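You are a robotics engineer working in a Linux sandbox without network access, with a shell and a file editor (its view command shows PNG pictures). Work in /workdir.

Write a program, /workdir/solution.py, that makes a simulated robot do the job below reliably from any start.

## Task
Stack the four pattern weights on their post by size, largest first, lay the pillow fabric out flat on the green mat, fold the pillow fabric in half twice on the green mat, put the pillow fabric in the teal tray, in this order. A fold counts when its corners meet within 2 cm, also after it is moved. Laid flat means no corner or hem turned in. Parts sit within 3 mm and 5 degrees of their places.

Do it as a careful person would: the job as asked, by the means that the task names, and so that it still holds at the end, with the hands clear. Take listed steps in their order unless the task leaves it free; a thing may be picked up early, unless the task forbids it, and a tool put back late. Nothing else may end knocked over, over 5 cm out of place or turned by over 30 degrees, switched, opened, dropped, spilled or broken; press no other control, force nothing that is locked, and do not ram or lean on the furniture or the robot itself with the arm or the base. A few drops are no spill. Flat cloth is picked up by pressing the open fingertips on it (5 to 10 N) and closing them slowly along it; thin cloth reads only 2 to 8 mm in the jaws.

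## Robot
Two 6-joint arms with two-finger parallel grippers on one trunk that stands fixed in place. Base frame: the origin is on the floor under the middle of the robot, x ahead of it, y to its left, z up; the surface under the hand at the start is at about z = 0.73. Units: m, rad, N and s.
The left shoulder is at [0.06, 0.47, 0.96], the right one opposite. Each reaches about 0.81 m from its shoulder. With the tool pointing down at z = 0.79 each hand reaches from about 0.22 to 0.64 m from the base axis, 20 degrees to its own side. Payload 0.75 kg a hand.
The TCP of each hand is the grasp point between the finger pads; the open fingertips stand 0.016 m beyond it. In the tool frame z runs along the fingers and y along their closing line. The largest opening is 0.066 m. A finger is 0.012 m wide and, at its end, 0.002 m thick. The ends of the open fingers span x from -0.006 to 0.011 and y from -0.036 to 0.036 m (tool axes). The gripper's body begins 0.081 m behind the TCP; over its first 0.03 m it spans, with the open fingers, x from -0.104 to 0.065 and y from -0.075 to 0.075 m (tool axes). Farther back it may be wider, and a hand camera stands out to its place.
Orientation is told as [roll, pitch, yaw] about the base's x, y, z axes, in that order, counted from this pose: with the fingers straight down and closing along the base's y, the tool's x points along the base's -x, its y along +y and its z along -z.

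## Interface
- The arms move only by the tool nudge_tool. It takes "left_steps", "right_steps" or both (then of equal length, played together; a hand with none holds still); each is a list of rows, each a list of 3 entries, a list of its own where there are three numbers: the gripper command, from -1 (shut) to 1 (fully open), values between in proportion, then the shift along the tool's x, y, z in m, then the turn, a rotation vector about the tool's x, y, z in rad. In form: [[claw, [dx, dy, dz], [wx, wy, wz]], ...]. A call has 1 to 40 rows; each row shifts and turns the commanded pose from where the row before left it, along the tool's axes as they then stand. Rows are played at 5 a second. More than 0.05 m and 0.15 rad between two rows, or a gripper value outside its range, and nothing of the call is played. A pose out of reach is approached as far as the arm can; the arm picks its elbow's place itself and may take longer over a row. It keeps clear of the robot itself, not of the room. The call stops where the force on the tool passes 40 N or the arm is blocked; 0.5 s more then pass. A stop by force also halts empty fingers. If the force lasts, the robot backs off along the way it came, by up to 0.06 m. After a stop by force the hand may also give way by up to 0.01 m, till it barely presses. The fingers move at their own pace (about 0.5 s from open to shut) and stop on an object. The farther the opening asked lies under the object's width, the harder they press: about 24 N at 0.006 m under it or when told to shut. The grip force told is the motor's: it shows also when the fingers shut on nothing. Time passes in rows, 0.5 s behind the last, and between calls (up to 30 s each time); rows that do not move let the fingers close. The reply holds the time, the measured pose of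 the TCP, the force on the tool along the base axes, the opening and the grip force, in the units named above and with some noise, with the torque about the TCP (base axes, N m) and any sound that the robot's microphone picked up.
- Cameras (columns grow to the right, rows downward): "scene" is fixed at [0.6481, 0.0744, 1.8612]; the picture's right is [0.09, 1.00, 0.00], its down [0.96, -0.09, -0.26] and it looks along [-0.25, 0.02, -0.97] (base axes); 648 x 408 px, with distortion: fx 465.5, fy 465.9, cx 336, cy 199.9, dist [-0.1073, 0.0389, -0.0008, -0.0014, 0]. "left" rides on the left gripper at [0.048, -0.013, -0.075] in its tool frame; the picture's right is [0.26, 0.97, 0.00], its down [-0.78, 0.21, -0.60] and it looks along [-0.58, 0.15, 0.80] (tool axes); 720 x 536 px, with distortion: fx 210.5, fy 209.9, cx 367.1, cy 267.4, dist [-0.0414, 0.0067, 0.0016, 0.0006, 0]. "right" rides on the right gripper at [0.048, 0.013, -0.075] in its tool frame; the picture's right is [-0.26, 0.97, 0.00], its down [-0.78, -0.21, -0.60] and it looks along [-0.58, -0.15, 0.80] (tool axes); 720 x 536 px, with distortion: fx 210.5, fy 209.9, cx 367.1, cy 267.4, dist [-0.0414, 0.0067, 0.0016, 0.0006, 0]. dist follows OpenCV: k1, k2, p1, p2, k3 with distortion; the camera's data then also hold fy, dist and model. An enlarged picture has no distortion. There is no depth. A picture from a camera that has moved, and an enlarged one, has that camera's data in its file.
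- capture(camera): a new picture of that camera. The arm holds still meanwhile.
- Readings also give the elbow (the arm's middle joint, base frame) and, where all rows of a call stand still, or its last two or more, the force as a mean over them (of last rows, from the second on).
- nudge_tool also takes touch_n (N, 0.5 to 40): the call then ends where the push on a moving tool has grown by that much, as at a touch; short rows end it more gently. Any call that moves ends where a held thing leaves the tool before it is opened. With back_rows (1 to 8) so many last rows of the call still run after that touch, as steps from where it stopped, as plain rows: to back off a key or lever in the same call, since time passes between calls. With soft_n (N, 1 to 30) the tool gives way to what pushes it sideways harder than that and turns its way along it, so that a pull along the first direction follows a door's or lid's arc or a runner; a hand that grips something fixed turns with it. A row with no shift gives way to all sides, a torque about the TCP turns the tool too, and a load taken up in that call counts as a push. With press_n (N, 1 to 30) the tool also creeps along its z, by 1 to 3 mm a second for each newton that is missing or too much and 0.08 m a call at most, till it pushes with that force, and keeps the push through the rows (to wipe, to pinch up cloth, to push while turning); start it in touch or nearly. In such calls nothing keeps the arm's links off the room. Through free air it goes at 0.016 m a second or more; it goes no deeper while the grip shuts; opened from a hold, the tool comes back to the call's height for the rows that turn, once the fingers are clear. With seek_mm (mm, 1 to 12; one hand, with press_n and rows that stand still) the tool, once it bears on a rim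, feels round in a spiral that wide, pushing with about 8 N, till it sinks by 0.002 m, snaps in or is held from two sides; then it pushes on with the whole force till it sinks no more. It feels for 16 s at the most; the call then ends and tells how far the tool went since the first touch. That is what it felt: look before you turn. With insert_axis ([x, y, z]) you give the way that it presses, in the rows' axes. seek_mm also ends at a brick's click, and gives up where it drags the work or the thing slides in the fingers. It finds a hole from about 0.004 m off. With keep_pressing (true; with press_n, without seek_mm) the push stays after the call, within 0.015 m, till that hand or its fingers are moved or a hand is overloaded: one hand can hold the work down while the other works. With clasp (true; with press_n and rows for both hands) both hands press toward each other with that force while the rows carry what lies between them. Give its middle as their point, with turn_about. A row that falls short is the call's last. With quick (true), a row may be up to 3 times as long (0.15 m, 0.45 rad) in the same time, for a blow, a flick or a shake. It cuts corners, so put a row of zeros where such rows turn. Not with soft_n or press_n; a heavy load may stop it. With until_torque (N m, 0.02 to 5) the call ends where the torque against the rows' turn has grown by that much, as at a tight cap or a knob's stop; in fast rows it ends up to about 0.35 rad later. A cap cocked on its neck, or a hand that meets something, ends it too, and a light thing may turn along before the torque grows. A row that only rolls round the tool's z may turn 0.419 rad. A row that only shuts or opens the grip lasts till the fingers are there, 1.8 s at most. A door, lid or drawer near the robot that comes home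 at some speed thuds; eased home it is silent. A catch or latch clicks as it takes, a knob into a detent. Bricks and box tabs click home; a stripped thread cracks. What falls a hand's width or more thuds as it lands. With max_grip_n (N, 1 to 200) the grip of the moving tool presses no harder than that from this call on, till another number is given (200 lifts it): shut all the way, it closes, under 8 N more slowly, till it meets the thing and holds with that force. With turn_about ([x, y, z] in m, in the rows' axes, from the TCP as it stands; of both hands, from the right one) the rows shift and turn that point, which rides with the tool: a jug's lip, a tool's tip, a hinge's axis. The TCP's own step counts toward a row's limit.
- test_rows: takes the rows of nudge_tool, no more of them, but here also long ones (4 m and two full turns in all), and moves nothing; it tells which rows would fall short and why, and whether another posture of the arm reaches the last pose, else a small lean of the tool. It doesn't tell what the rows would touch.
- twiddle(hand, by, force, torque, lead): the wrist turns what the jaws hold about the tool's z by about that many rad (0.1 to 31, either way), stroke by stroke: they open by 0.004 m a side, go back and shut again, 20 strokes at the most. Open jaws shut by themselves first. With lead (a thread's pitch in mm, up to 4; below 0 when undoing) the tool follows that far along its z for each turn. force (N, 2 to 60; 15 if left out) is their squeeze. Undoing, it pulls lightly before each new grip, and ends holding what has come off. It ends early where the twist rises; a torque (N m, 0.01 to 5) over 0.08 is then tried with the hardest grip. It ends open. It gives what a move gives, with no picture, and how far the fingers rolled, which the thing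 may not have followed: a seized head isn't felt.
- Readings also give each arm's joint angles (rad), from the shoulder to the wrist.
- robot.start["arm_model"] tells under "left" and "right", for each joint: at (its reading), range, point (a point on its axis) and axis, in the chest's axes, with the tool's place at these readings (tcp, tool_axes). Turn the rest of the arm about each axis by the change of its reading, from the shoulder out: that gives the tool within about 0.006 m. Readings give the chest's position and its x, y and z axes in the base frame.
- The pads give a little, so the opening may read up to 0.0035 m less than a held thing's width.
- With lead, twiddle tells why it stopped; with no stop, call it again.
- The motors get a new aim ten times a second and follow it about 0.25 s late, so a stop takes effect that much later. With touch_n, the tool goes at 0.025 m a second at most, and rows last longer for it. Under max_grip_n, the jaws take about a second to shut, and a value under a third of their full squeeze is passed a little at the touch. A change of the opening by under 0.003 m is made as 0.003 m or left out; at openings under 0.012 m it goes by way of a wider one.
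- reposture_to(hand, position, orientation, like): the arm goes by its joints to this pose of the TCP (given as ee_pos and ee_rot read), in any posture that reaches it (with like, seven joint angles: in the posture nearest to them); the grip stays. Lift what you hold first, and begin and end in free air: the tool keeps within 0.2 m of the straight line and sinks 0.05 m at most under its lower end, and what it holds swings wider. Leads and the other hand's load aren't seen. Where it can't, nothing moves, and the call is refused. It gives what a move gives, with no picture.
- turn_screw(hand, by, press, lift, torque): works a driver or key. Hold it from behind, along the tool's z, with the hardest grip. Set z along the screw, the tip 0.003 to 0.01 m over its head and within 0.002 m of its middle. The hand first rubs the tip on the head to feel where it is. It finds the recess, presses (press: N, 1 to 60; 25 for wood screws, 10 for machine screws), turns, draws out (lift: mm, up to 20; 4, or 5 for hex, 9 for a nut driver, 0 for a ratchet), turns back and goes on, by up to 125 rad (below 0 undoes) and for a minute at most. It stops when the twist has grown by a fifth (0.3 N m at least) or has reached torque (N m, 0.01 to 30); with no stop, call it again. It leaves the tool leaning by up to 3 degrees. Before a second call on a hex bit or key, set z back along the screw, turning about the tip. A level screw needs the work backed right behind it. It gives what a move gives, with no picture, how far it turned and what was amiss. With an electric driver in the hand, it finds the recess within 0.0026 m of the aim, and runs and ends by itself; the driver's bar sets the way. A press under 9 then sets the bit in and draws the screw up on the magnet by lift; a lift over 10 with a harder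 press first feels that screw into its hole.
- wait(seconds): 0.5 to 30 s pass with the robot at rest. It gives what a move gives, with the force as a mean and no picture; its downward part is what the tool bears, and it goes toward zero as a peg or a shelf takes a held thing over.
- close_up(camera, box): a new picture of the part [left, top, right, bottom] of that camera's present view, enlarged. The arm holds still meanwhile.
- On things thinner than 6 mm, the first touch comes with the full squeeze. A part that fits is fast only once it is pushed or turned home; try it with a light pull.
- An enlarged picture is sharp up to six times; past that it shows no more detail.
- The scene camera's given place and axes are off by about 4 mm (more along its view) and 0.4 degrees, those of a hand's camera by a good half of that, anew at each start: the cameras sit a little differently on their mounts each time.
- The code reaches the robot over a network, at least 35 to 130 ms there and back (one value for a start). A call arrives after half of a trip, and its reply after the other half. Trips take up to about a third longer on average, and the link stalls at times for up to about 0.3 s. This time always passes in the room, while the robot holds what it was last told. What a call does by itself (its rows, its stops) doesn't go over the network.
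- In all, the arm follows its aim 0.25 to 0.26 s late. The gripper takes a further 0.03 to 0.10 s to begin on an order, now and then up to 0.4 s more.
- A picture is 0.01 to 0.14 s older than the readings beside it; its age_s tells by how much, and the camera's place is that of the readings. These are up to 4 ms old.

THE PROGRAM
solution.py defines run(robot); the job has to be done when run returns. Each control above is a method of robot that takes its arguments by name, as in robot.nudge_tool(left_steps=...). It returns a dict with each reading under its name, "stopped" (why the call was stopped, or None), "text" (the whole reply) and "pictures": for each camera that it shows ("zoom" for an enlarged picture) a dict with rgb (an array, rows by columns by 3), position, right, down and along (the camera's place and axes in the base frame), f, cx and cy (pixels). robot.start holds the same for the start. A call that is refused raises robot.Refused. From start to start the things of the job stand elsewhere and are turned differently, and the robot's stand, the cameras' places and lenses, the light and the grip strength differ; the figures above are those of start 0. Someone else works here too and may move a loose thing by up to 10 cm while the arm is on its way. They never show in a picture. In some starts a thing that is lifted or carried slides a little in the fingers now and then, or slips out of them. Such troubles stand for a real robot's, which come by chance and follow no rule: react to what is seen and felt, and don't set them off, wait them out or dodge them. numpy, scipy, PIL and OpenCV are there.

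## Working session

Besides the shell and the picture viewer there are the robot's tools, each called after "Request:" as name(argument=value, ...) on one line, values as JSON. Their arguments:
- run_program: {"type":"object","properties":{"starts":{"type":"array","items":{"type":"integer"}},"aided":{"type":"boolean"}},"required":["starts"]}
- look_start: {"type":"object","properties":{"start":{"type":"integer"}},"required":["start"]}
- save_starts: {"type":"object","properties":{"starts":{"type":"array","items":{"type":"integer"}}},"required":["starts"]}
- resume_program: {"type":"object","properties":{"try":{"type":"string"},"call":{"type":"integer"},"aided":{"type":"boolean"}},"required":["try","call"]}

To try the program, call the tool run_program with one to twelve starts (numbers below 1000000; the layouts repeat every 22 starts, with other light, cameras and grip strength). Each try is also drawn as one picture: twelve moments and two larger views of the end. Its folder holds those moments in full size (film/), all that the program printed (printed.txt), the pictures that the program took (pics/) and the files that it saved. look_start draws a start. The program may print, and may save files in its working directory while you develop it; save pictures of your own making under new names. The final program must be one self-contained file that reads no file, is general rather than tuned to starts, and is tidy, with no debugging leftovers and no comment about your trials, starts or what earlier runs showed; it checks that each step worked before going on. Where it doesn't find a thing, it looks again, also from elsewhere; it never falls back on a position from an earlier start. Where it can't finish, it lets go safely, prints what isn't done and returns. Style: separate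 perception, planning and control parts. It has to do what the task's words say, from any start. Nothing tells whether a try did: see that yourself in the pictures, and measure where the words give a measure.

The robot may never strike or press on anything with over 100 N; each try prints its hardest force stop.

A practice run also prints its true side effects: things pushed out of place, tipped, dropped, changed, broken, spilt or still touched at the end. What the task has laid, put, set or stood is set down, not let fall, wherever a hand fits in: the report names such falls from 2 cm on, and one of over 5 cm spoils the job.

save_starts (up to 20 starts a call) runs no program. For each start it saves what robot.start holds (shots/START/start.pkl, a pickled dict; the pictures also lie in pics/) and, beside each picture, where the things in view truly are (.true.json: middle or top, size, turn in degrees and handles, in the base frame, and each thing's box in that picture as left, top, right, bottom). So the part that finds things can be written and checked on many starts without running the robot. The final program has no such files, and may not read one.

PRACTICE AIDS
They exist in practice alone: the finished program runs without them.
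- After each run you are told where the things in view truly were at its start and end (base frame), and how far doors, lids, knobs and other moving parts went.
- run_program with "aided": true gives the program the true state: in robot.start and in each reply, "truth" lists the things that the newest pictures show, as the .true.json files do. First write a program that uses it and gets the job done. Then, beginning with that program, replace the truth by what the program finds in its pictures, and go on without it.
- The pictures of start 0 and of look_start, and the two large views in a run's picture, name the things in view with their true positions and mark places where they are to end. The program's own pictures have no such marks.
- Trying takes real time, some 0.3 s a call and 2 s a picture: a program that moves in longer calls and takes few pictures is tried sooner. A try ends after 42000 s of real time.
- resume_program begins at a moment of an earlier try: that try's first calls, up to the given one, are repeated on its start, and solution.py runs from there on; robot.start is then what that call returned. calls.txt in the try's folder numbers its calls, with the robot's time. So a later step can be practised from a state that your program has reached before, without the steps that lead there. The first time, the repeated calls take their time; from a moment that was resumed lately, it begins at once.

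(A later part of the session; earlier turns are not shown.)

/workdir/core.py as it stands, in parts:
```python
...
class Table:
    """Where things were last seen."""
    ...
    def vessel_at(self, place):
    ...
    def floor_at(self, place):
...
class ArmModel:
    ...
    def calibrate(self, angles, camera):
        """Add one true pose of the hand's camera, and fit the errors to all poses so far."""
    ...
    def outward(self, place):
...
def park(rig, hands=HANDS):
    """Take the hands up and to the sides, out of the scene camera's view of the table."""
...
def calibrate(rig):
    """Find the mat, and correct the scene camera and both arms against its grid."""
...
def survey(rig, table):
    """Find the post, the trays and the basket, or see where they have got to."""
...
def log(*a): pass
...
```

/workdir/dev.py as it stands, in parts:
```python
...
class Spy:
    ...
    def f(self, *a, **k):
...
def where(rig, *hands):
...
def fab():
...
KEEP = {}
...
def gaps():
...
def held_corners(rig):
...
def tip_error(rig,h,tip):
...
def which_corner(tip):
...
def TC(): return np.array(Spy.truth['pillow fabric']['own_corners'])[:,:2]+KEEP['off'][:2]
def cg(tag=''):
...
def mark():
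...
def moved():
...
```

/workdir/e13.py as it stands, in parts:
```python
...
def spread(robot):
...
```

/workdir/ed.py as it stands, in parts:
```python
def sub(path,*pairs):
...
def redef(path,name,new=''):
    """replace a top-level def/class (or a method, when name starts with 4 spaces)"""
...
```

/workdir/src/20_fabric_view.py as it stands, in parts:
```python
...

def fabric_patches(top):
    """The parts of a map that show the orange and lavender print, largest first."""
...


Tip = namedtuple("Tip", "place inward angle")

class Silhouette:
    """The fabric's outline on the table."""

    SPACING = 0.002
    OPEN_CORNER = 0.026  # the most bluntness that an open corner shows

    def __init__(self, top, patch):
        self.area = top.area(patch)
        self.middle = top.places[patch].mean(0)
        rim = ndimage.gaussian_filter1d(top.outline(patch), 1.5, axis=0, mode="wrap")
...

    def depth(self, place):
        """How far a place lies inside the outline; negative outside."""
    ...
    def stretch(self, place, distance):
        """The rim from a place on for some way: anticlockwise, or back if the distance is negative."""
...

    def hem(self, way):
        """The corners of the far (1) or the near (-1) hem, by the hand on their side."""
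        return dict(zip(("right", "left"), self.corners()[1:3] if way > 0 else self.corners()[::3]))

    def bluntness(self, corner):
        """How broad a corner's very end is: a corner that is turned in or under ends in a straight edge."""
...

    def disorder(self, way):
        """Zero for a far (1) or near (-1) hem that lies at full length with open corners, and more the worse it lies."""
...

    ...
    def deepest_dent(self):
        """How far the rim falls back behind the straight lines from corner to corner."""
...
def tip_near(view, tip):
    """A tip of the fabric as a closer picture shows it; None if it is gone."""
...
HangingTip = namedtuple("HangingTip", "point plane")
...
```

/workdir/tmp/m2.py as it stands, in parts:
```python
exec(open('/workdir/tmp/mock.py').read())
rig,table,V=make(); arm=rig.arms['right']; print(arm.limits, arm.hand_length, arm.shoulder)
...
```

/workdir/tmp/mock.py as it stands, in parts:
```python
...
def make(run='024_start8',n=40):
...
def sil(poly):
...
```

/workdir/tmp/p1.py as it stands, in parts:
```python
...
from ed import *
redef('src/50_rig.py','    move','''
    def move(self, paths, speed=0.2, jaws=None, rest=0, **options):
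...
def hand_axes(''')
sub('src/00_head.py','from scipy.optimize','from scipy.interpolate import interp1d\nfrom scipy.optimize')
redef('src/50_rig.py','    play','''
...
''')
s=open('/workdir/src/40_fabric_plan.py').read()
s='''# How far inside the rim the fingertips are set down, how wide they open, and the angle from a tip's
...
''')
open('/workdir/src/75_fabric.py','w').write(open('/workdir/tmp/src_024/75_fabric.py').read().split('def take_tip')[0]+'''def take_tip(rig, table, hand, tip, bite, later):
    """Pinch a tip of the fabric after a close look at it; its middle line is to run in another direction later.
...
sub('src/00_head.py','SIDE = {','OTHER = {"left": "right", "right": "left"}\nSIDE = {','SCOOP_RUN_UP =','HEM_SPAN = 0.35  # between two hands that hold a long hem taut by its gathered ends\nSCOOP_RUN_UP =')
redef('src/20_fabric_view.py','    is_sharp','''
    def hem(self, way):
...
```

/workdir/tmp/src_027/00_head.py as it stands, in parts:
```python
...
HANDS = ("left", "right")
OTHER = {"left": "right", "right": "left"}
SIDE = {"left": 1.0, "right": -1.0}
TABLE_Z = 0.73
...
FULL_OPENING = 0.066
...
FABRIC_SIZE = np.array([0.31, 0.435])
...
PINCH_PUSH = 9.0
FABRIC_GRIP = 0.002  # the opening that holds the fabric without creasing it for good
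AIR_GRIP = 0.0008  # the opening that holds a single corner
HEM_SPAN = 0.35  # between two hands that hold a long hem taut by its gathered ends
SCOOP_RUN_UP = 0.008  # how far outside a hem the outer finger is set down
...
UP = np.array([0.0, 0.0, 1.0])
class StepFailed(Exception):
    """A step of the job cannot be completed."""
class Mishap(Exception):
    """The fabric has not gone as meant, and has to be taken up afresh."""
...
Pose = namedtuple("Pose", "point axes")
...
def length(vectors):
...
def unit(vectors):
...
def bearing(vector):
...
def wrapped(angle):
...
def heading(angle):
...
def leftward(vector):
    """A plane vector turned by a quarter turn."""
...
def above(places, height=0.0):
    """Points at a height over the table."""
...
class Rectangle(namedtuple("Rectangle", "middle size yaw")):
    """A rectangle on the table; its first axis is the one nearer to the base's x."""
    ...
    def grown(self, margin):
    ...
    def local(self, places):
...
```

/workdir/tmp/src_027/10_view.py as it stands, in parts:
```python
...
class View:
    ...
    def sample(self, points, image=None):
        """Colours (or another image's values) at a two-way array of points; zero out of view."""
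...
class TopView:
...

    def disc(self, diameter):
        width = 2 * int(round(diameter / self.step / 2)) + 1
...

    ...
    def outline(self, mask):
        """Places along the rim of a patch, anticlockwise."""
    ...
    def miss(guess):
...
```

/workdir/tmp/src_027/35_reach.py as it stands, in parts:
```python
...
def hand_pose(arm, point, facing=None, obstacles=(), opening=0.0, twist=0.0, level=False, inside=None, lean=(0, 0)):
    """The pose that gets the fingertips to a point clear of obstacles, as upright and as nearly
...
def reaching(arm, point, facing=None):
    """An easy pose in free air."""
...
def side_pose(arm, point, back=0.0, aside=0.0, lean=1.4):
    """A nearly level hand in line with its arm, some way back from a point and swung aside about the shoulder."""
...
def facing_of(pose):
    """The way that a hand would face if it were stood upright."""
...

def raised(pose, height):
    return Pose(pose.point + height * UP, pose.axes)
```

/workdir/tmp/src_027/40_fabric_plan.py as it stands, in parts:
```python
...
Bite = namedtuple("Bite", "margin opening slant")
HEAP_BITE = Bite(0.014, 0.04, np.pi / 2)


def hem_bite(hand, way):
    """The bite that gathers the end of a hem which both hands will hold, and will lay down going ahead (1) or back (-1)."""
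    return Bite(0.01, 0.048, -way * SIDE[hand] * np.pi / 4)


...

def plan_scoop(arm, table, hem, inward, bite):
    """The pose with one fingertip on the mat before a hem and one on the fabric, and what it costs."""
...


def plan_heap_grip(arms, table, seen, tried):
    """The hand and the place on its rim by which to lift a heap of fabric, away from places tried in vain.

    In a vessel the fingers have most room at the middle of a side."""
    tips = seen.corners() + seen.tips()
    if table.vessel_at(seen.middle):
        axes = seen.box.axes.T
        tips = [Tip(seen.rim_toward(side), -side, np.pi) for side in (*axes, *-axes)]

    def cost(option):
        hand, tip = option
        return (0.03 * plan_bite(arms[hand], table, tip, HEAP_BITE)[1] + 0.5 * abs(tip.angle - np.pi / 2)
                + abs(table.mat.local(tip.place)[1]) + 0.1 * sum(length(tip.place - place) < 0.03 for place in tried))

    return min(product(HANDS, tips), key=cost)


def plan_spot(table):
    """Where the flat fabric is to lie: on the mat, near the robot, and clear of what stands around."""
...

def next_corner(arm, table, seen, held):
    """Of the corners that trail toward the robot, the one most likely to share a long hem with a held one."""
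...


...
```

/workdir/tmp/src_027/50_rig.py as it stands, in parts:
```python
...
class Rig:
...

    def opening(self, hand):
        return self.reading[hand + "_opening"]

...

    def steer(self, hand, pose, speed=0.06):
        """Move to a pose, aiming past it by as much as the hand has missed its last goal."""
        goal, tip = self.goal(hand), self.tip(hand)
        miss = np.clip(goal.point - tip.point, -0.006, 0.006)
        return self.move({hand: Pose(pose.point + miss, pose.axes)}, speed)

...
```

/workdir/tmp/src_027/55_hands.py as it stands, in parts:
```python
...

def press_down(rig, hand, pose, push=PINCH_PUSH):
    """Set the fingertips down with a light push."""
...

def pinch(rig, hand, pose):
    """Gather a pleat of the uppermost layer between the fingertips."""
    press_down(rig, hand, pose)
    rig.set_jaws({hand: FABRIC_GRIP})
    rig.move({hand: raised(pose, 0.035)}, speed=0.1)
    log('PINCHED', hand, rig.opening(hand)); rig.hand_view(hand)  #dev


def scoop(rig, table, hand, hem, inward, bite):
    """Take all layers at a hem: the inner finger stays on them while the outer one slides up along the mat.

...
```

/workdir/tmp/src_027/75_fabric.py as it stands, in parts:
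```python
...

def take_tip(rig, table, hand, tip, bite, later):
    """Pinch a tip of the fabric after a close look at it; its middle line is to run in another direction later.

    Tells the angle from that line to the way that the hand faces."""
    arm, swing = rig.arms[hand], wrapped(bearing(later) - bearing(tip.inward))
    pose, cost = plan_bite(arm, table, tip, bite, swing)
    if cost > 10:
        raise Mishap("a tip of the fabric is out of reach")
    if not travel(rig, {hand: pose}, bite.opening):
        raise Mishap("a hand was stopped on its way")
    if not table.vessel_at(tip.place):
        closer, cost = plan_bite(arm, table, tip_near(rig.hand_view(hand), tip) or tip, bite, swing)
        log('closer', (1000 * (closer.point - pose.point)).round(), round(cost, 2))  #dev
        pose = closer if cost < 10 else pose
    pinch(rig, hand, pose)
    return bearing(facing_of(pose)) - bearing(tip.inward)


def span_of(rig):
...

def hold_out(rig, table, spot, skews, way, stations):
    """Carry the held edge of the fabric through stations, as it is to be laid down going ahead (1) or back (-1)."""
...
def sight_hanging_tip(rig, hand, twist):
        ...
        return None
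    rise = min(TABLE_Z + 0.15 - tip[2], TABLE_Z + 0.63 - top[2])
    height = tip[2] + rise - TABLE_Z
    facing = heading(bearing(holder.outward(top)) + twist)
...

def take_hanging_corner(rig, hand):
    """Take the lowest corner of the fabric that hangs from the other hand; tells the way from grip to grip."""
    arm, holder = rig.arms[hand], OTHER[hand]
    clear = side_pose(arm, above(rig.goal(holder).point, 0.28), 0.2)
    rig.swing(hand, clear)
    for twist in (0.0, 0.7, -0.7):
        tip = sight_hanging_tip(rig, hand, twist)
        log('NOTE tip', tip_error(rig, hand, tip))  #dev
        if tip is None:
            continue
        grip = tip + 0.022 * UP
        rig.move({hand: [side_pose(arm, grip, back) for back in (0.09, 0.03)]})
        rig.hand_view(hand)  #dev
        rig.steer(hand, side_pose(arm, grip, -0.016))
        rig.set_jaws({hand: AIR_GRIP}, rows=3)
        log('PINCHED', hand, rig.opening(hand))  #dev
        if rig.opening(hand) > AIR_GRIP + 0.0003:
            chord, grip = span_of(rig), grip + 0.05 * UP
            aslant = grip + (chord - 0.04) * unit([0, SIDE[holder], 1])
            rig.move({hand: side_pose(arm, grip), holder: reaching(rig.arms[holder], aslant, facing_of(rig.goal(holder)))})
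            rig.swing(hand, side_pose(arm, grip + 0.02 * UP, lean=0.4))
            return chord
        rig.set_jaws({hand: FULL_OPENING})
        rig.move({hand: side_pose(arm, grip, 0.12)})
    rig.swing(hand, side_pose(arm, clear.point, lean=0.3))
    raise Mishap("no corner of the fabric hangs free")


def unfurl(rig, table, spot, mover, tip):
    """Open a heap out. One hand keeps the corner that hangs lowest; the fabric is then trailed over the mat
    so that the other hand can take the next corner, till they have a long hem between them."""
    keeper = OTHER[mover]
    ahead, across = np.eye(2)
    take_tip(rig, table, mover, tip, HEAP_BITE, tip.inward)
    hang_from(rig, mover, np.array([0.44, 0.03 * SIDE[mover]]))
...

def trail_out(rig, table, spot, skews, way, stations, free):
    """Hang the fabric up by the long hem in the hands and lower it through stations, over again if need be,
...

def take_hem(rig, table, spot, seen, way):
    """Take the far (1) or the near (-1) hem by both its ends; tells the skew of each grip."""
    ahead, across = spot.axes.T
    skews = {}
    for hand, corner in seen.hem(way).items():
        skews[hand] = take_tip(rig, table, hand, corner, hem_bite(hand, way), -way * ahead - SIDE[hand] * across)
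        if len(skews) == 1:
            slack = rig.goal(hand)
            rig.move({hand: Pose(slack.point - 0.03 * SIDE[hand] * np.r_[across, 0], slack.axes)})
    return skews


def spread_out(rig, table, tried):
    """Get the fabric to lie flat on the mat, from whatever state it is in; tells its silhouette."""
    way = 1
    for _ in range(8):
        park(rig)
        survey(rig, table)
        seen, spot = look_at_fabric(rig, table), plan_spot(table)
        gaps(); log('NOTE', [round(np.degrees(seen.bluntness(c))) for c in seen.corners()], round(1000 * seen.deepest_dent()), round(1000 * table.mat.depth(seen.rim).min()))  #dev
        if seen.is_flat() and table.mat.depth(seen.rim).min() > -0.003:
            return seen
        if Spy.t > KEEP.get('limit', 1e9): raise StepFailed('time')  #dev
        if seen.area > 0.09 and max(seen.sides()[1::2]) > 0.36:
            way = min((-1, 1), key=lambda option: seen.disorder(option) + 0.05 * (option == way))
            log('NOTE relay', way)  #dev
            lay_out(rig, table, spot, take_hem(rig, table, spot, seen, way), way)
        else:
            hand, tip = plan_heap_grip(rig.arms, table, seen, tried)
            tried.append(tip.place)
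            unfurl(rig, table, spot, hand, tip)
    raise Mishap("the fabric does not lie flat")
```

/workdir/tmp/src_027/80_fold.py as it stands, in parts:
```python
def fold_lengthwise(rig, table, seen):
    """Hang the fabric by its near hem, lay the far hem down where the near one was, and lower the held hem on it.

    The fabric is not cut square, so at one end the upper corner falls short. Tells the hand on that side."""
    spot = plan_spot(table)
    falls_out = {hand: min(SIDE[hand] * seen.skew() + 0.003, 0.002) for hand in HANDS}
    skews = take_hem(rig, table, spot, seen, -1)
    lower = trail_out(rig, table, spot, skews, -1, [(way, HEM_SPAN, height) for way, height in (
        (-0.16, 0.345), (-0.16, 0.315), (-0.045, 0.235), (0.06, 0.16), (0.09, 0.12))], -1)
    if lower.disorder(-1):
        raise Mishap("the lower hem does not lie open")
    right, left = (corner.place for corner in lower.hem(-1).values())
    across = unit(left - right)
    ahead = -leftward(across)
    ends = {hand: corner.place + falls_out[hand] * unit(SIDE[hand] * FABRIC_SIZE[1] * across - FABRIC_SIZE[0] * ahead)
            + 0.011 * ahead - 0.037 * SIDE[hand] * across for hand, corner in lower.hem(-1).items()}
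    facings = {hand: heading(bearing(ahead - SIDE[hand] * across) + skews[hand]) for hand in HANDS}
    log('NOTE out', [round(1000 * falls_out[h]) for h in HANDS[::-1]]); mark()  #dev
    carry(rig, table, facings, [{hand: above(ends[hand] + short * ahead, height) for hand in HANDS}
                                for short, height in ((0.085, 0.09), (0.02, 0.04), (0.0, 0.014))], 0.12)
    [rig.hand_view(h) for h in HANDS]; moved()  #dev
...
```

```bash
cd /workdir && python - <<'E'
from ed import *
P='src/20_fabric_view.py'
sub(P,'''    def __init__(self, top, patch):
        self.area''','''    def __init__(self, top, patch):
        self.top = top
        self.area''')
sub(P,'''def fabric_patches(top):''','''def print_of(rgb):
    """The print's figure: high on its lavender leaves, low on its orange ground."""
    light = np.log(np.float32(rgb) + 12)
    return cv2.GaussianBlur(light[..., 2] - light[..., 0], (0, 0), 1.5)


def fabric_patches(top):''')
redef(P,'    disorder','''
    def corner_print(self, index):
        """The print in a corner by the millimetre, from 4 mm inside its hems on; rows run along the long one."""
        hems = [self.stretch(self.corners()[index].place, way * (-1) ** index)[12:] for way in (-0.07, 0.07)]
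        axes = np.array([unit(hem[-1] - hem[0]) for hem in hems])
        normals = leftward(axes.T).T
        meeting = np.linalg.lstsq(normals, np.sum(normals * np.mean(hems, axis=1), axis=1), rcond=None)[0]
        return print_of(self.top.sample(meeting + 0.001 * np.moveaxis(np.mgrid[4:50, 4:50], 0, -1) @ axes))

    def open_corners(self):
        """Which corners lie open. The print is mirrored, so an open corner shows the same figure as another."""
        prints = [self.corner_print(index) for index in range(4)]
        likeness = [max(cv2.matchTemplate(other, own[3:-3, 3:-3], cv2.TM_CCOEFF_NORMED).max()
                        for other in prints if other is not own) for own in prints]
        return (np.array(likeness) > 0.55) & [self.bluntness(corner) < self.OPEN_CORNER for corner in self.corners()]

    def shortfall(self, line):
        """By how much two corners lie nearer to each other than on the flat fabric."""
        flat, corners = Rectangle(self.middle, FABRIC_SIZE, 0.0).corners, self.corners()
        return length(flat[line[0]] - flat[line[1]]) - length(corners[line[0]].place - corners[line[1]].place)

    def disorder(self, way):
        """Zero for a far (1) or near (-1) hem that lies at full length with open corners, and more the worse it lies."""
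        line = self.HEMS[way]
        return 0.03 * np.sum(~self.open_corners()[list(line)]) + max(self.shortfall(line) - 0.02, 0)
''')
redef(P,'    hem','''
    def hem(self, way):
        """The corners of the far (1) or the near (-1) hem, by the hand on their side."""
        return hem_corners(*(self.corners()[index].place for index in self.HEMS[way]), way)
''')
redef(P,'    sides'); redef(P,'    skew')
redef(P,'    is_flat','''
    def is_spread(self):
        return self.area > 0.09 and min(map(self.shortfall, self.HEMS.values())) < 0.075

    def is_flat(self):
        return (self.area > 0.972 * FABRIC_SIZE.prod() and self.open_corners().all() and self.deepest_dent() < 0.017
                and max(self.shortfall((index - 1, index)) for index in range(4)) < 0.02)
''')
sub(P,'''    SPACING = 0.002
''','''    SPACING = 0.002
    HEMS = {-1: (0, 3), 1: (1, 2)}  # the near and the far one, as lines from a right corner to a left one
    DIAGONALS = ((0, 2), (1, 3))
''','''

class Silhouette:''','''

def hem_corners(right, left, way):
    """The corners at the ends of a far (1) or a near (-1) hem, by the hand on their side."""
    across = unit(left - right)
    return {hand: Tip(place, unit(way * leftward(across) - SIDE[hand] * across), np.pi / 2)
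            for hand, place in (("right", right), ("left", left))}


class Silhouette:''')
sub('src/10_view.py','''    def disc(self, diameter):''','''    def sample(self, places):
        cells = np.float32((places - self.origin) / self.step)
        return cv2.remap(self.rgb, cells[..., 1], cells[..., 0], cv2.INTER_LINEAR)

    def disc(self, diameter):''')

P='src/40_fabric_plan.py'
sub(P,'''HEAP_BITE = Bite(0.014, 0.04, np.pi / 2)
''','''HEAP_BITE = Bite(0.008, 0.05, 0.0)
# Where a hand has a corner, along and across the corner's middle line, and how it is turned from that line.
Grip = namedtuple("Grip", "offset skew")
HANGING_GRIP = Grip(np.array([0.022, 0.0]), 0.0)
''','''def plan_scoop(''','''def grip_on(corner, pose):
    return Grip(np.array([corner.inward, leftward(corner.inward)]) @ (pose.point[:2] - corner.place),
                bearing(facing_of(pose)) - bearing(corner.inward))


def plan_release(arm, table, grip, corner):
    """The pose in which a hand has a held corner in a given place."""
    place = corner.place + grip.offset @ [corner.inward, leftward(corner.inward)]
    return plan_pinch(arm, table, place, heading(bearing(corner.inward) + grip.skew), PLEAT_WIDTH, 0.8)[0]


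def plan_scoop(''','Bite(0.01, 0.048,','Bite(0.01, PLEAT_WIDTH,')
redef(P,'plan_heap_grip','''
def plan_heap_grip(arms, table, seen, tried):
    """The hand and the place on its rim by which to lift a heap of fabric, away from places tried in vain.

    In a vessel the fingers have most room at the middle of a side."""
    tips, vessel = seen.corners() + seen.tips(), table.vessels.get(table.vessel_at(seen.middle))
    if vessel:
        floor = vessel.outline.grown(-0.012)
        tips = [Tip(floor.place(side * floor.size / 2 + aside * leftward(side)), -floor.axes @ side, np.pi + 3 * abs(aside))
                for side, aside in product(heading(np.arange(4) * np.pi / 2), (-0.02, 0.0, 0.02))]

    def cost(option):
        hand, tip = option
        return (0.03 * plan_bite(arms[hand], table, tip, HEAP_BITE)[1] + 0.5 * abs(tip.angle - np.pi / 2)
                + 2 * abs(table.mat.local(tip.place)[1]) + 0.2 * sum(length(tip.place - place) < 0.015 for place in tried))

    return min(product(HANDS, tips), key=cost)
''')
redef(P,'next_corner','''
def next_corner(arm, table, seen, held, loosed):
    """The corner that shares a long hem with a held one, once the fabric has been trailed away from the robot
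    by that corner and by another point; None if it is hidden. It trails on that point's side."""
    tips = [tip for tip in seen.tips() if tip.angle < 2.1 and tip.place[0] < seen.rim[:, 0].min() + 0.08
            and length(tip.place - held[:2]) > length(tip.place - loosed[:2]) - 0.02
            and plan_bite(arm, table, tip, HEAP_BITE)[1] < 10]
    return min(tips, key=lambda tip: abs(length(above(tip.place) - held) - HEM_SPAN - 0.03), default=None)


def plan_stretch(seen, line):
    """The strokes, by hand, that draw the fabric taut between a right and a left corner."""
    right, left = (seen.corners()[index] for index in line)
    pull = unit(left.place - right.place) * np.clip(seen.shortfall(line) / 2 + 0.004, 0.005, 0.04)
    return {hand: (corner.place + 0.035 * corner.inward, SIDE[hand] * pull) for hand, corner in zip(HANDS, (left, right))}


def plan_stroke(arm, table, place, shift):
    """The pose in which shut fingertips begin a stroke, and what it costs."""
    floor, inside = table.floor_at(place), table.vessels.get(table.vessel_at(place))
    pose, cost = max((hand_pose(arm, above(end, floor), None, table.obstacles, STROKING_JAWS, 1.5, inside=inside)
                      for end in (place, place + shift)), key=lambda option: option[1])
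    return Pose(above(place, floor + 0.002), pose.axes), cost
''')
sub('src/00_head.py','HEM_SPAN =','''STROKING_JAWS = 0.006
PLEAT_WIDTH = 0.048  # how much of a hem a pinch gathers
HEM_SPAN =''')

P='src/55_hands.py'
redef(P,'press_down','''
def press_down(rig, poses, push=PINCH_PUSH):
    """Set the fingertips of one or both hands down with a light push."""
    if max(rig.goal(hand).point[2] - pose.point[2] for hand, pose in poses.items()) > 0.025:
        rig.move({hand: raised(pose, 0.012) for hand, pose in poses.items()})
    poses = {hand: Pose(pose.point + rig.miss(hand) - push / 5000 * UP, pose.axes) for hand, pose in poses.items()}
    for _ in range(4):
        arrived = rig.move(poses, speed=0.06)
        where(rig, *poses)  #dev
        poses = {hand: raised(pose, (rig.push(hand) - push) / 3000) for hand, pose in poses.items()
                 if not 0.65 * push < rig.push(hand) < 1.7 * push}
        if not (arrived and poses):
            return


def sweep(rig, ends, opening):
    """Draw fingertips that bear on the fabric along the table to their ends, and take them off."""
    for _ in range(2):
        rig.move({hand: shifted(rig.goal(hand), end - rig.tip(hand).point[:2]) for hand, end in ends.items()},
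                 speed=0.04, jaws=dict.fromkeys(ends, opening))
        where(rig, *ends)  #dev
    [rig.hand_view(h) for h in ends if KEEP.get('peek')]  #dev
    rig.move({hand: Pose(rig.tip(hand).point + 0.06 * UP, rig.goal(hand).axes) for hand in ends}, speed=0.15)


def gather(rig, hand, pose):
    """Take hold of the folds that stand up in a heap, without crushing them."""
    rig.move({hand: raised(pose, 0.007)}, speed=0.12)
    where(rig, hand)  #dev
    rig.set_jaws({hand: FABRIC_GRIP}, rows=4)
    rig.move({hand: raised(pose, 0.035)}, speed=0.1)
    log('PINCHED', hand, rig.opening(hand)); rig.hand_view(hand)  #dev
''')
sub(P,'''    press_down(rig, hand, pose)
    rig.set_jaws({hand: FABRIC_GRIP})''','''    press_down(rig, {hand: pose})
    grip = rig.tip(hand)
    rig.set_jaws({hand: FABRIC_GRIP})''','''hand_view(hand)  #dev


def scoop''','''hand_view(hand)  #dev
    return grip


def scoop''','''    press_down(rig, hand, pose)
    shut''','''    press_down(rig, {hand: pose})
    shut''','between the fingertips."""','between the fingertips; tells where they were set down."""')
redef(P,'unpinch','''
def unpinch(rig, table, grips, corners):
    """Set the held corners of a hem down in their places.

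    The hands come down toward each other, so that the loose ends trail out behind them and are not
    turned under. The opening fingers then draw the pleats out flat."""
    across = unit(corners["left"].place - corners["right"].place)
    ends = {hand: plan_release(rig.arms[hand], table, grips[hand], corners[hand]) for hand in HANDS}
    rig.move({hand: raised(shifted(end, -0.008 * SIDE[hand] * across), 0.02) for hand, end in ends.items()}, speed=0.12)
    pleats = {hand: end for hand, end in ends.items() if grips[hand] is not HANGING_GRIP}
    press_down(rig, {hand: shifted(end, -0.034 * SIDE[hand] * across) for hand, end in pleats.items()})
    sweep(rig, {hand: end.point[:2] for hand, end in pleats.items()}, PLEAT_WIDTH)
    for hand in set(ends) - set(pleats):
        rig.move({hand: raised(ends[hand], 0.004)}, speed=0.1)
        let_go(rig, [hand], FULL_OPENING)
''')
redef(P,'slide','''
def stroke(rig, table, strokes, push=PINCH_PUSH):
    """Shift the fabric under the fingertips of one or both hands; a stroke tells a place and a shift."""
    plans = {hand: plan_stroke(rig.arms[hand], table, *path) for hand, path in strokes.items()}
    poses = {hand: pose for hand, (pose, _) in plans.items()}
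    if max(cost for _, cost in plans.values()) < 10 and travel(rig, poses, STROKING_JAWS):
        press_down(rig, poses, push)
        sweep(rig, {hand: rig.tip(hand).point[:2] + shift for hand, (_, shift) in strokes.items()}, STROKING_JAWS)
''')
sub('src/35_reach.py','''def raised(pose, height):''','''def shifted(pose, shift):
    return Pose(pose.point + np.r_[shift, 0], pose.axes)


def raised(pose, height):''')
redef('src/50_rig.py','    steer','''
    def steer(self, hand, pose, speed=0.06):
        """Move to a pose, aiming past it by as much as the hand has missed its last goal."""
        return self.move({hand: Pose(pose.point + self.miss(hand), pose.axes)}, speed)
''')
sub('src/50_rig.py','''    def opening(self, hand):''','''    def miss(self, hand):
        return np.clip(self.goal(hand).point - self.tip(hand).point, -0.006, 0.006)

    def opening(self, hand):''')

P='src/75_fabric.py'
redef(P,'take_tip','''
def take_tip(rig, table, hand, tip, bite, later):
    """Pinch a tip of the fabric after a close look at it; its middle line is to run in another direction later.

    Tells the grip."""
    arm, swing = rig.arms[hand], wrapped(bearing(later) - bearing(tip.inward))
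    pose, cost = plan_bite(arm, table, tip, bite, swing)
    if cost > 10:
        raise Mishap("a tip of the fabric is out of reach")
    if not travel(rig, {hand: pose}, bite.opening):
        raise Mishap("a hand was stopped on its way")
    if table.vessel_at(tip.place) == "basket":
        return gather(rig, hand, pose)
    tip = tip_near(rig.hand_view(hand), tip) or tip
    closer, cost = plan_bite(arm, table, tip, bite, swing)
    log('closer', (1000 * (closer.point - pose.point)).round(), round(cost, 2))  #dev
    return grip_on(tip, pinch(rig, hand, closer if cost < 10 else pose))
''')
redef(P,'hold_out','''
def hold_out(rig, table, spot, grips, way, stations):
    """Carry the held edge of the fabric through stations, as it is to be laid down going ahead (1) or back (-1)."""
    ahead, across = spot.axes.T
    facings = {hand: heading(bearing(-way * ahead - SIDE[hand] * across) + grips[hand].skew) for hand in HANDS}
    carry(rig, table, facings, [held_across(spot, *station) for station in stations], 0.15, rest=2)
    fab()  #dev
''')
sub(P,'''    rise = min(TABLE_Z + 0.15 - tip[2], TABLE_Z + 0.63 - top[2])
    height = tip[2] + rise - TABLE_Z''','''    rise = min(TABLE_Z + 0.15 - tip.point[2], TABLE_Z + 0.63 - top[2])
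    height = tip.point[2] + rise - TABLE_Z''')
redef(P,'take_hanging_corner','''
def take_hanging_corner(rig, hand):
    """Take the lowest corner of the fabric that hangs from the other hand, once it is turned edgeways
    to the jaws. Tells the way from grip to grip."""
    arm, holder, twist = rig.arms[hand], OTHER[hand], 0.0
    clear = side_pose(arm, above(rig.goal(holder).point, 0.28), 0.2)
    rig.swing(hand, clear)
    for tolerance in (0.55, 0.55, 0.7, 0.9, 1.6, 1.6):
        tip = sight_hanging_tip(rig, hand, twist)
        log('NOTE tip', tip_error(rig, hand, tip and tip.point))  #dev
        if tip is None:
            break
        askew = wrapped(2 * (tip.plane - bearing(arm.outward(tip.point)))) / 2
        log('NOTE', round(np.degrees(askew)))  #dev
        twist = wrapped(2 * (twist - askew)) / 2 if abs(twist - askew) > 2.2 else twist - askew
        if abs(askew) > tolerance:
            continue
        grip = tip.point + HANGING_GRIP.offset[0] * UP
        rig.move({hand: [side_pose(arm, grip, back) for back in (0.09, 0.03)]})
        rig.hand_view(hand)  #dev
        rig.steer(hand, side_pose(arm, grip, -0.016))
        rig.set_jaws({hand: AIR_GRIP}, rows=3)
        log('PINCHED', hand, rig.opening(hand))  #dev
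        if rig.opening(hand) > AIR_GRIP + 0.0003:
            chord, grip = span_of(rig), grip + 0.05 * UP
            aslant = grip + (chord - 0.04) * unit([0, SIDE[holder], 1])
            rig.move({hand: side_pose(arm, grip), holder: reaching(rig.arms[holder], aslant, facing_of(rig.goal(holder)))})
            rig.swing(hand, side_pose(arm, grip + 0.02 * UP, lean=0.4))
            return chord
        rig.set_jaws({hand: FULL_OPENING})
        rig.move({hand: side_pose(arm, grip, 0.12)})
    rig.swing(hand, side_pose(arm, clear.point, lean=0.3))
    raise Mishap("no corner of the fabric hangs free")
''')
redef(P,'unfurl','''
def trail_next_corner(rig, table, spot, hand, chord):
    """Trail the fabric away from the robot, and let go with the hand that has no corner.

    Tells the corner for that hand to take, or None."""
    keeper, span = OTHER[hand], np.clip(chord - 0.012, 0.24, 0.44)
    grips = {keeper: HANGING_GRIP, hand: Grip(None, bearing(facing_of(rig.goal(hand))) + SIDE[hand] * np.pi / 2)}
    lane = Rectangle(np.array([0.3, spot.middle[1] / 2]), None, 0.0)
    hold_out(rig, table, lane, grips, 0, [(0.12, span - 0.01, 0.4), (0.0, span, 0.4)])
    hold_out(rig, table, lane, grips, 0, [(0.0, span, 0.37), (0.31, span, 0.09)])
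    loosed = above(rig.goal(hand).point, 0.04)
    carry(rig, table, {hand: facing_of(rig.goal(hand))}, [{hand: loosed}])
    let_go(rig, [hand], 0.04)
    park(rig, [hand])
    return next_corner(rig.arms[hand], table, look_at_fabric(rig, table), rig.goal(keeper).point, loosed)


def unfurl(rig, table, spot, hand):
    """Open out the fabric that a hand holds by any point. The other hand takes the corner that hangs lowest,
    and the first one then takes the next corner. Till that gives them a long hem, they go on by turns."""
    for _ in range(4):
        if Spy.t > KEEP.get('limit', 1e9): raise StepFailed('time')  #dev
        hang_from(rig, hand, np.array([0.44, 0.03 * SIDE[hand]]))
        corner = trail_next_corner(rig, table, spot, hand, take_hanging_corner(rig, OTHER[hand]))
        if corner is None:
            log('NOTE no corner', held_corners(rig))  #dev
            hand = OTHER[hand]
            continue
        log('NOTE', held_corners(rig), which_corner(corner))  #dev
        grip = take_tip(rig, table, hand, corner, hem_bite(hand, -1), np.array([1.0, -SIDE[hand]]))
        seen = lay_out(rig, table, spot, {hand: grip, OTHER[hand]: HANGING_GRIP}, -1, HEM_SPAN + 0.015)
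        if seen.is_spread():
            return
        if seen.depth(rig.goal(hand).point) < -0.09:
            hand = OTHER[hand]
        let_go(rig, [OTHER[hand]], 0.04)
        park(rig, [OTHER[hand]])
    raise Mishap("the fabric shows no long hem")
''')
redef(P,'trail_out','''
def trail_out(rig, table, spot, grips, way, stations):
    """Hang the fabric up by the long hem in the hands and lower it through stations; tells its silhouette then."""
    carry(rig, table, {hand: facing_of(rig.goal(hand)) for hand in HANDS},
          [{hand: above(rig.goal(hand).point, 0.14) for hand in HANDS}])
    hold_out(rig, table, spot, grips, way, [(0.0, stations[0][1] - 0.005, 0.38), stations[0]])
    hold_out(rig, table, spot, grips, way, stations[1:])
    return look_at_fabric(rig, table)
''')
redef(P,'lay_out','''
def lay_out(rig, table, spot, grips, way, span=HEM_SPAN):
    """Lay the fabric on its spot by the long hem in the hands, going ahead (1) or back (-1), and let go
    if it has spread. Tells its silhouette before that."""
    seen = trail_out(rig, table, spot, grips, way,
                     [(way * (0.14 - short), span, height) for short, height in landing(0.3, 0.024)])
    log('NOTE dis', round(1000 * seen.disorder(-way)), *map(which_corner, seen.hem(-way).values()))  #dev
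    if seen.is_spread():
        unpinch(rig, table, grips, hem_corners(*spot.corners[list(Silhouette.HEMS[way])], way))
    return seen
''')
redef(P,'take_hem','''
def take_hem(rig, table, spot, seen, way):
    """Take the far (1) or the near (-1) hem by both its ends; tells the grips."""
    ahead, across = spot.axes.T
    grips = {}
    for hand, corner in seen.hem(way).items():
        grips[hand] = take_tip(rig, table, hand, corner, hem_bite(hand, way), -way * ahead - SIDE[hand] * across)
        if len(grips) == 1:
            rig.move({hand: shifted(rig.goal(hand), -0.03 * SIDE[hand] * across)})
    log('grips', grips)  #dev
    return grips
''')
redef(P,'spread_out','''
def spread_out(rig, table, tried):
    """Get the fabric to lie flat on the mat, from whatever state it is in; tells its silhouette."""
    way, stretched = 1, []
    for _ in range(14):
        park(rig)
        survey(rig, table)
        seen, spot = look_at_fabric(rig, table), plan_spot(table)
        on_mat = table.mat.depth(seen.rim).min() > -0.003
        gaps(); log('NOTE', ''.join('xo'[int(o)] for o in seen.open_corners()), round(1000 * seen.deepest_dent()), round(1000 * table.mat.depth(seen.rim).min()))  #dev
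        if on_mat and seen.is_flat():
            return seen
        if Spy.t > KEEP.get('limit', 1e9): raise StepFailed('time')  #dev
        slack = [line for line in (*seen.HEMS.values(), *seen.DIAGONALS) if line not in stretched
                 and seen.shortfall(line) > 0.012 and seen.open_corners()[list(line)].all()]
        if seen.is_spread() and slack:
            stretched.append(max(slack, key=seen.shortfall))
            log('NOTE stretch', *stretched[-1])  #dev
            stroke(rig, table, plan_stretch(seen, stretched[-1]))
            continue
        stretched = []
        if seen.is_spread():
            way = min((-1, 1), key=lambda option: seen.disorder(option) + 0.005 * (option == way))
            log('NOTE relay', way)  #dev
            if not lay_out(rig, table, spot, take_hem(rig, table, spot, seen, way), way).is_spread():
                raise Mishap("a corner has slipped out")
        else:
            hand, tip = plan_heap_grip(rig.arms, table, seen, tried)
            tried.append(tip.place)
            take_tip(rig, table, hand, tip, HEAP_BITE, tip.inward)
            unfurl(rig, table, spot, hand)
    raise Mishap("the fabric does not lie flat")
''')
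P='src/80_fold.py'
redef(P,'fold_lengthwise','''
def fold_lengthwise(rig, table, seen):
    """Hang the fabric by its near hem, lay the far hem down where the near one was, and lower the held hem on it."""
    spot = plan_spot(table)
    grips = take_hem(rig, table, spot, seen, -1)
    for _ in range(3):
        lower = trail_out(rig, table, spot, grips, -1, [(way, HEM_SPAN, height) for way, height in (
            (-0.16, 0.345), (-0.16, 0.315), (-0.045, 0.235), (0.06, 0.16), (0.09, 0.12))])
        log('NOTE dis', round(1000 * lower.disorder(-1)), *map(which_corner, lower.hem(-1).values()))  #dev
        if not lower.disorder(-1):
            break
    else:
        raise Mishap("the lower hem does not lie open")
    right, left = (corner.place for corner in lower.hem(-1).values())
    hem = Rectangle((right + left) / 2, None, bearing(leftward(right - left)))
    mark()  #dev
    hold_out(rig, table, hem, grips, -1, [(0.095, HEM_SPAN, 0.09), (0.03, HEM_SPAN, 0.04)])
    moved()  #dev
    unpinch(rig, table, grips, lower.hem(-1))
''')
E
cat > e23.py <<'E'
def main(robot):
    rig=Rig(robot); table=Table(calibrate(rig)); tried=[]; KEEP['limit']=300; KEEP['peek']=1
    while Spy.t<300:
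        try:
            seen=spread_out(rig,table,tried); log('NOTE FLAT',round(Spy.t))
            fold_lengthwise(rig,table,seen); park(rig); seen=look_at_fabric(rig,table); moved(); cg('F1'); peek(rig,seen); hand='left'
            fold_across(rig,table,seen,hand); park(rig); survey(rig,table); seen=look_at_fabric(rig,table); moved(); cg('F2'); peek(rig,seen)
            put_in_tray(rig,table,seen,-SIDE[hand]); park(rig); look_at_fabric(rig,table); cg('END'); break
        except Mishap as e:
            log('NOTE MISHAP',e); set_down(rig,table)
        except StepFailed as e: log('NOTE FAILED',e); break
def peek(rig,seen):
    C=seen.hem(-1)
    for h,c in C.items():
        if length(TC()-c.place).min()<0.05: rig.scene_view(above(Rectangle(c.place,np.full(2,0.2),0.).corners))
E
cat > tmp/m1.py <<'E'
exec(open('/workdir/tmp/mock.py').read())
S.Silhouette.open_corners=lambda s: np.ones(4,bool)
for mover in HANDS:
    rig,table,V=make(); spot=plan_spot(table); b=table.vessels['basket'].outline; keeper=OTHER[mover]; s=SIDE[mover]
    seq=[]
    def look(rig,table):
        if seq: return seq.pop(0)
        if rig.jaws[mover]<0.005: return sil(spot.corners)
        p=rig.goal(keeper).point[:2]; return sil([p,p+[0,s*0.34],p+[-0.26,s*0.28]])
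    S.look_at_fabric=look
    S.hanging_tip=lambda v,r,h: HangingTip(rig.goal(mover).point-np.array([0.01,0.02,0.33 if s>0 else 0.49]),r.yaw+1.5+bearing(facing_of(rig.goal(mover)))-bearing(rig.arms[mover].outward(rig.goal(mover).point))); rig.opening=lambda h:0.0017
    pf=rig.follow
    def follow(tracks,*a,**k):
        for h,t in tracks.items():
            t=np.vstack([rig.aim[h],t])
            if np.abs(t[:,4]).min()<0.25 or np.abs(np.diff(t,axis=0)).max()>0.35: print('  sing',h,len(t),t[0].round(2),t[-1].round(2),np.abs(t[:,4]).min().round(2),np.abs(np.diff(t,axis=0)).max(0).round(2),[f.name for f in traceback.extract_stack()][1:-3])
        return pf(tracks,*a,**k)
    rig.follow=follow
    park(rig); seq+=[sil(b.grown(-0.02).corners if s>0 else Rectangle(np.array([0.45,-0.2]),np.array([0.2,0.2]),0.).corners)]
    if s>0:
        h,tip=plan_heap_grip(rig.arms,table,seq.pop(),[]); print(h,tip); take_tip(rig,table,h,tip,HEAP_BITE,tip.inward)
    else: seq.pop(); rig.jaws[mover]=0.002
    unfurl(rig,table,spot,mover); print(rig.rows/5); park(rig)
    for line in ((0,3),(1,2),(0,2),(1,3)): r=rig.rows; stroke(rig,table,plan_stretch(sil(spot.grown(-0.01).corners),line)); print(line,rig.rows-r); park(rig)
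    lay_out(rig,table,spot,take_hem(rig,table,spot,sil(spot.corners),1),1); park(rig)
    fold_lengthwise(rig,table,sil(spot.corners)); park(rig)
    strip=Rectangle(spot.place((-0.06,0)),np.array([0.155,0.435]),spot.yaw); seq.append(sil(Rectangle(np.array([strip.middle[0],s*0.06]),np.array([0.155,0.22]),spot.yaw).corners)); pk=seq[0]
    try: fold_across(rig,table,sil(strip.corners),mover); park(rig); put_in_tray(rig,table,pk,-s); print(rig.rows/5)
    except Mishap as e: print(e)
E
./mk.py e23.py && time python tmp/m1.py
```

```text
left Tip(place=array([0.667 , 0.2224]), inward=array([-0.0799,  0.9968]), angle=3.141592653589793)
50.4
(0, 3) 17
(1, 2) 25
(0, 2) 25
(1, 3) 25
  miss left 0.004 [0.6056 0.1016 0.7306]
154.6
47.2
(0, 3) 17
(1, 2) 25
(0, 2) 25
(1, 3) 25
  miss left 0.004 [0.6056 0.1016 0.7306]
150.0
real	0m26.367s
user	0m25.417s
sys	0m0.724s
```

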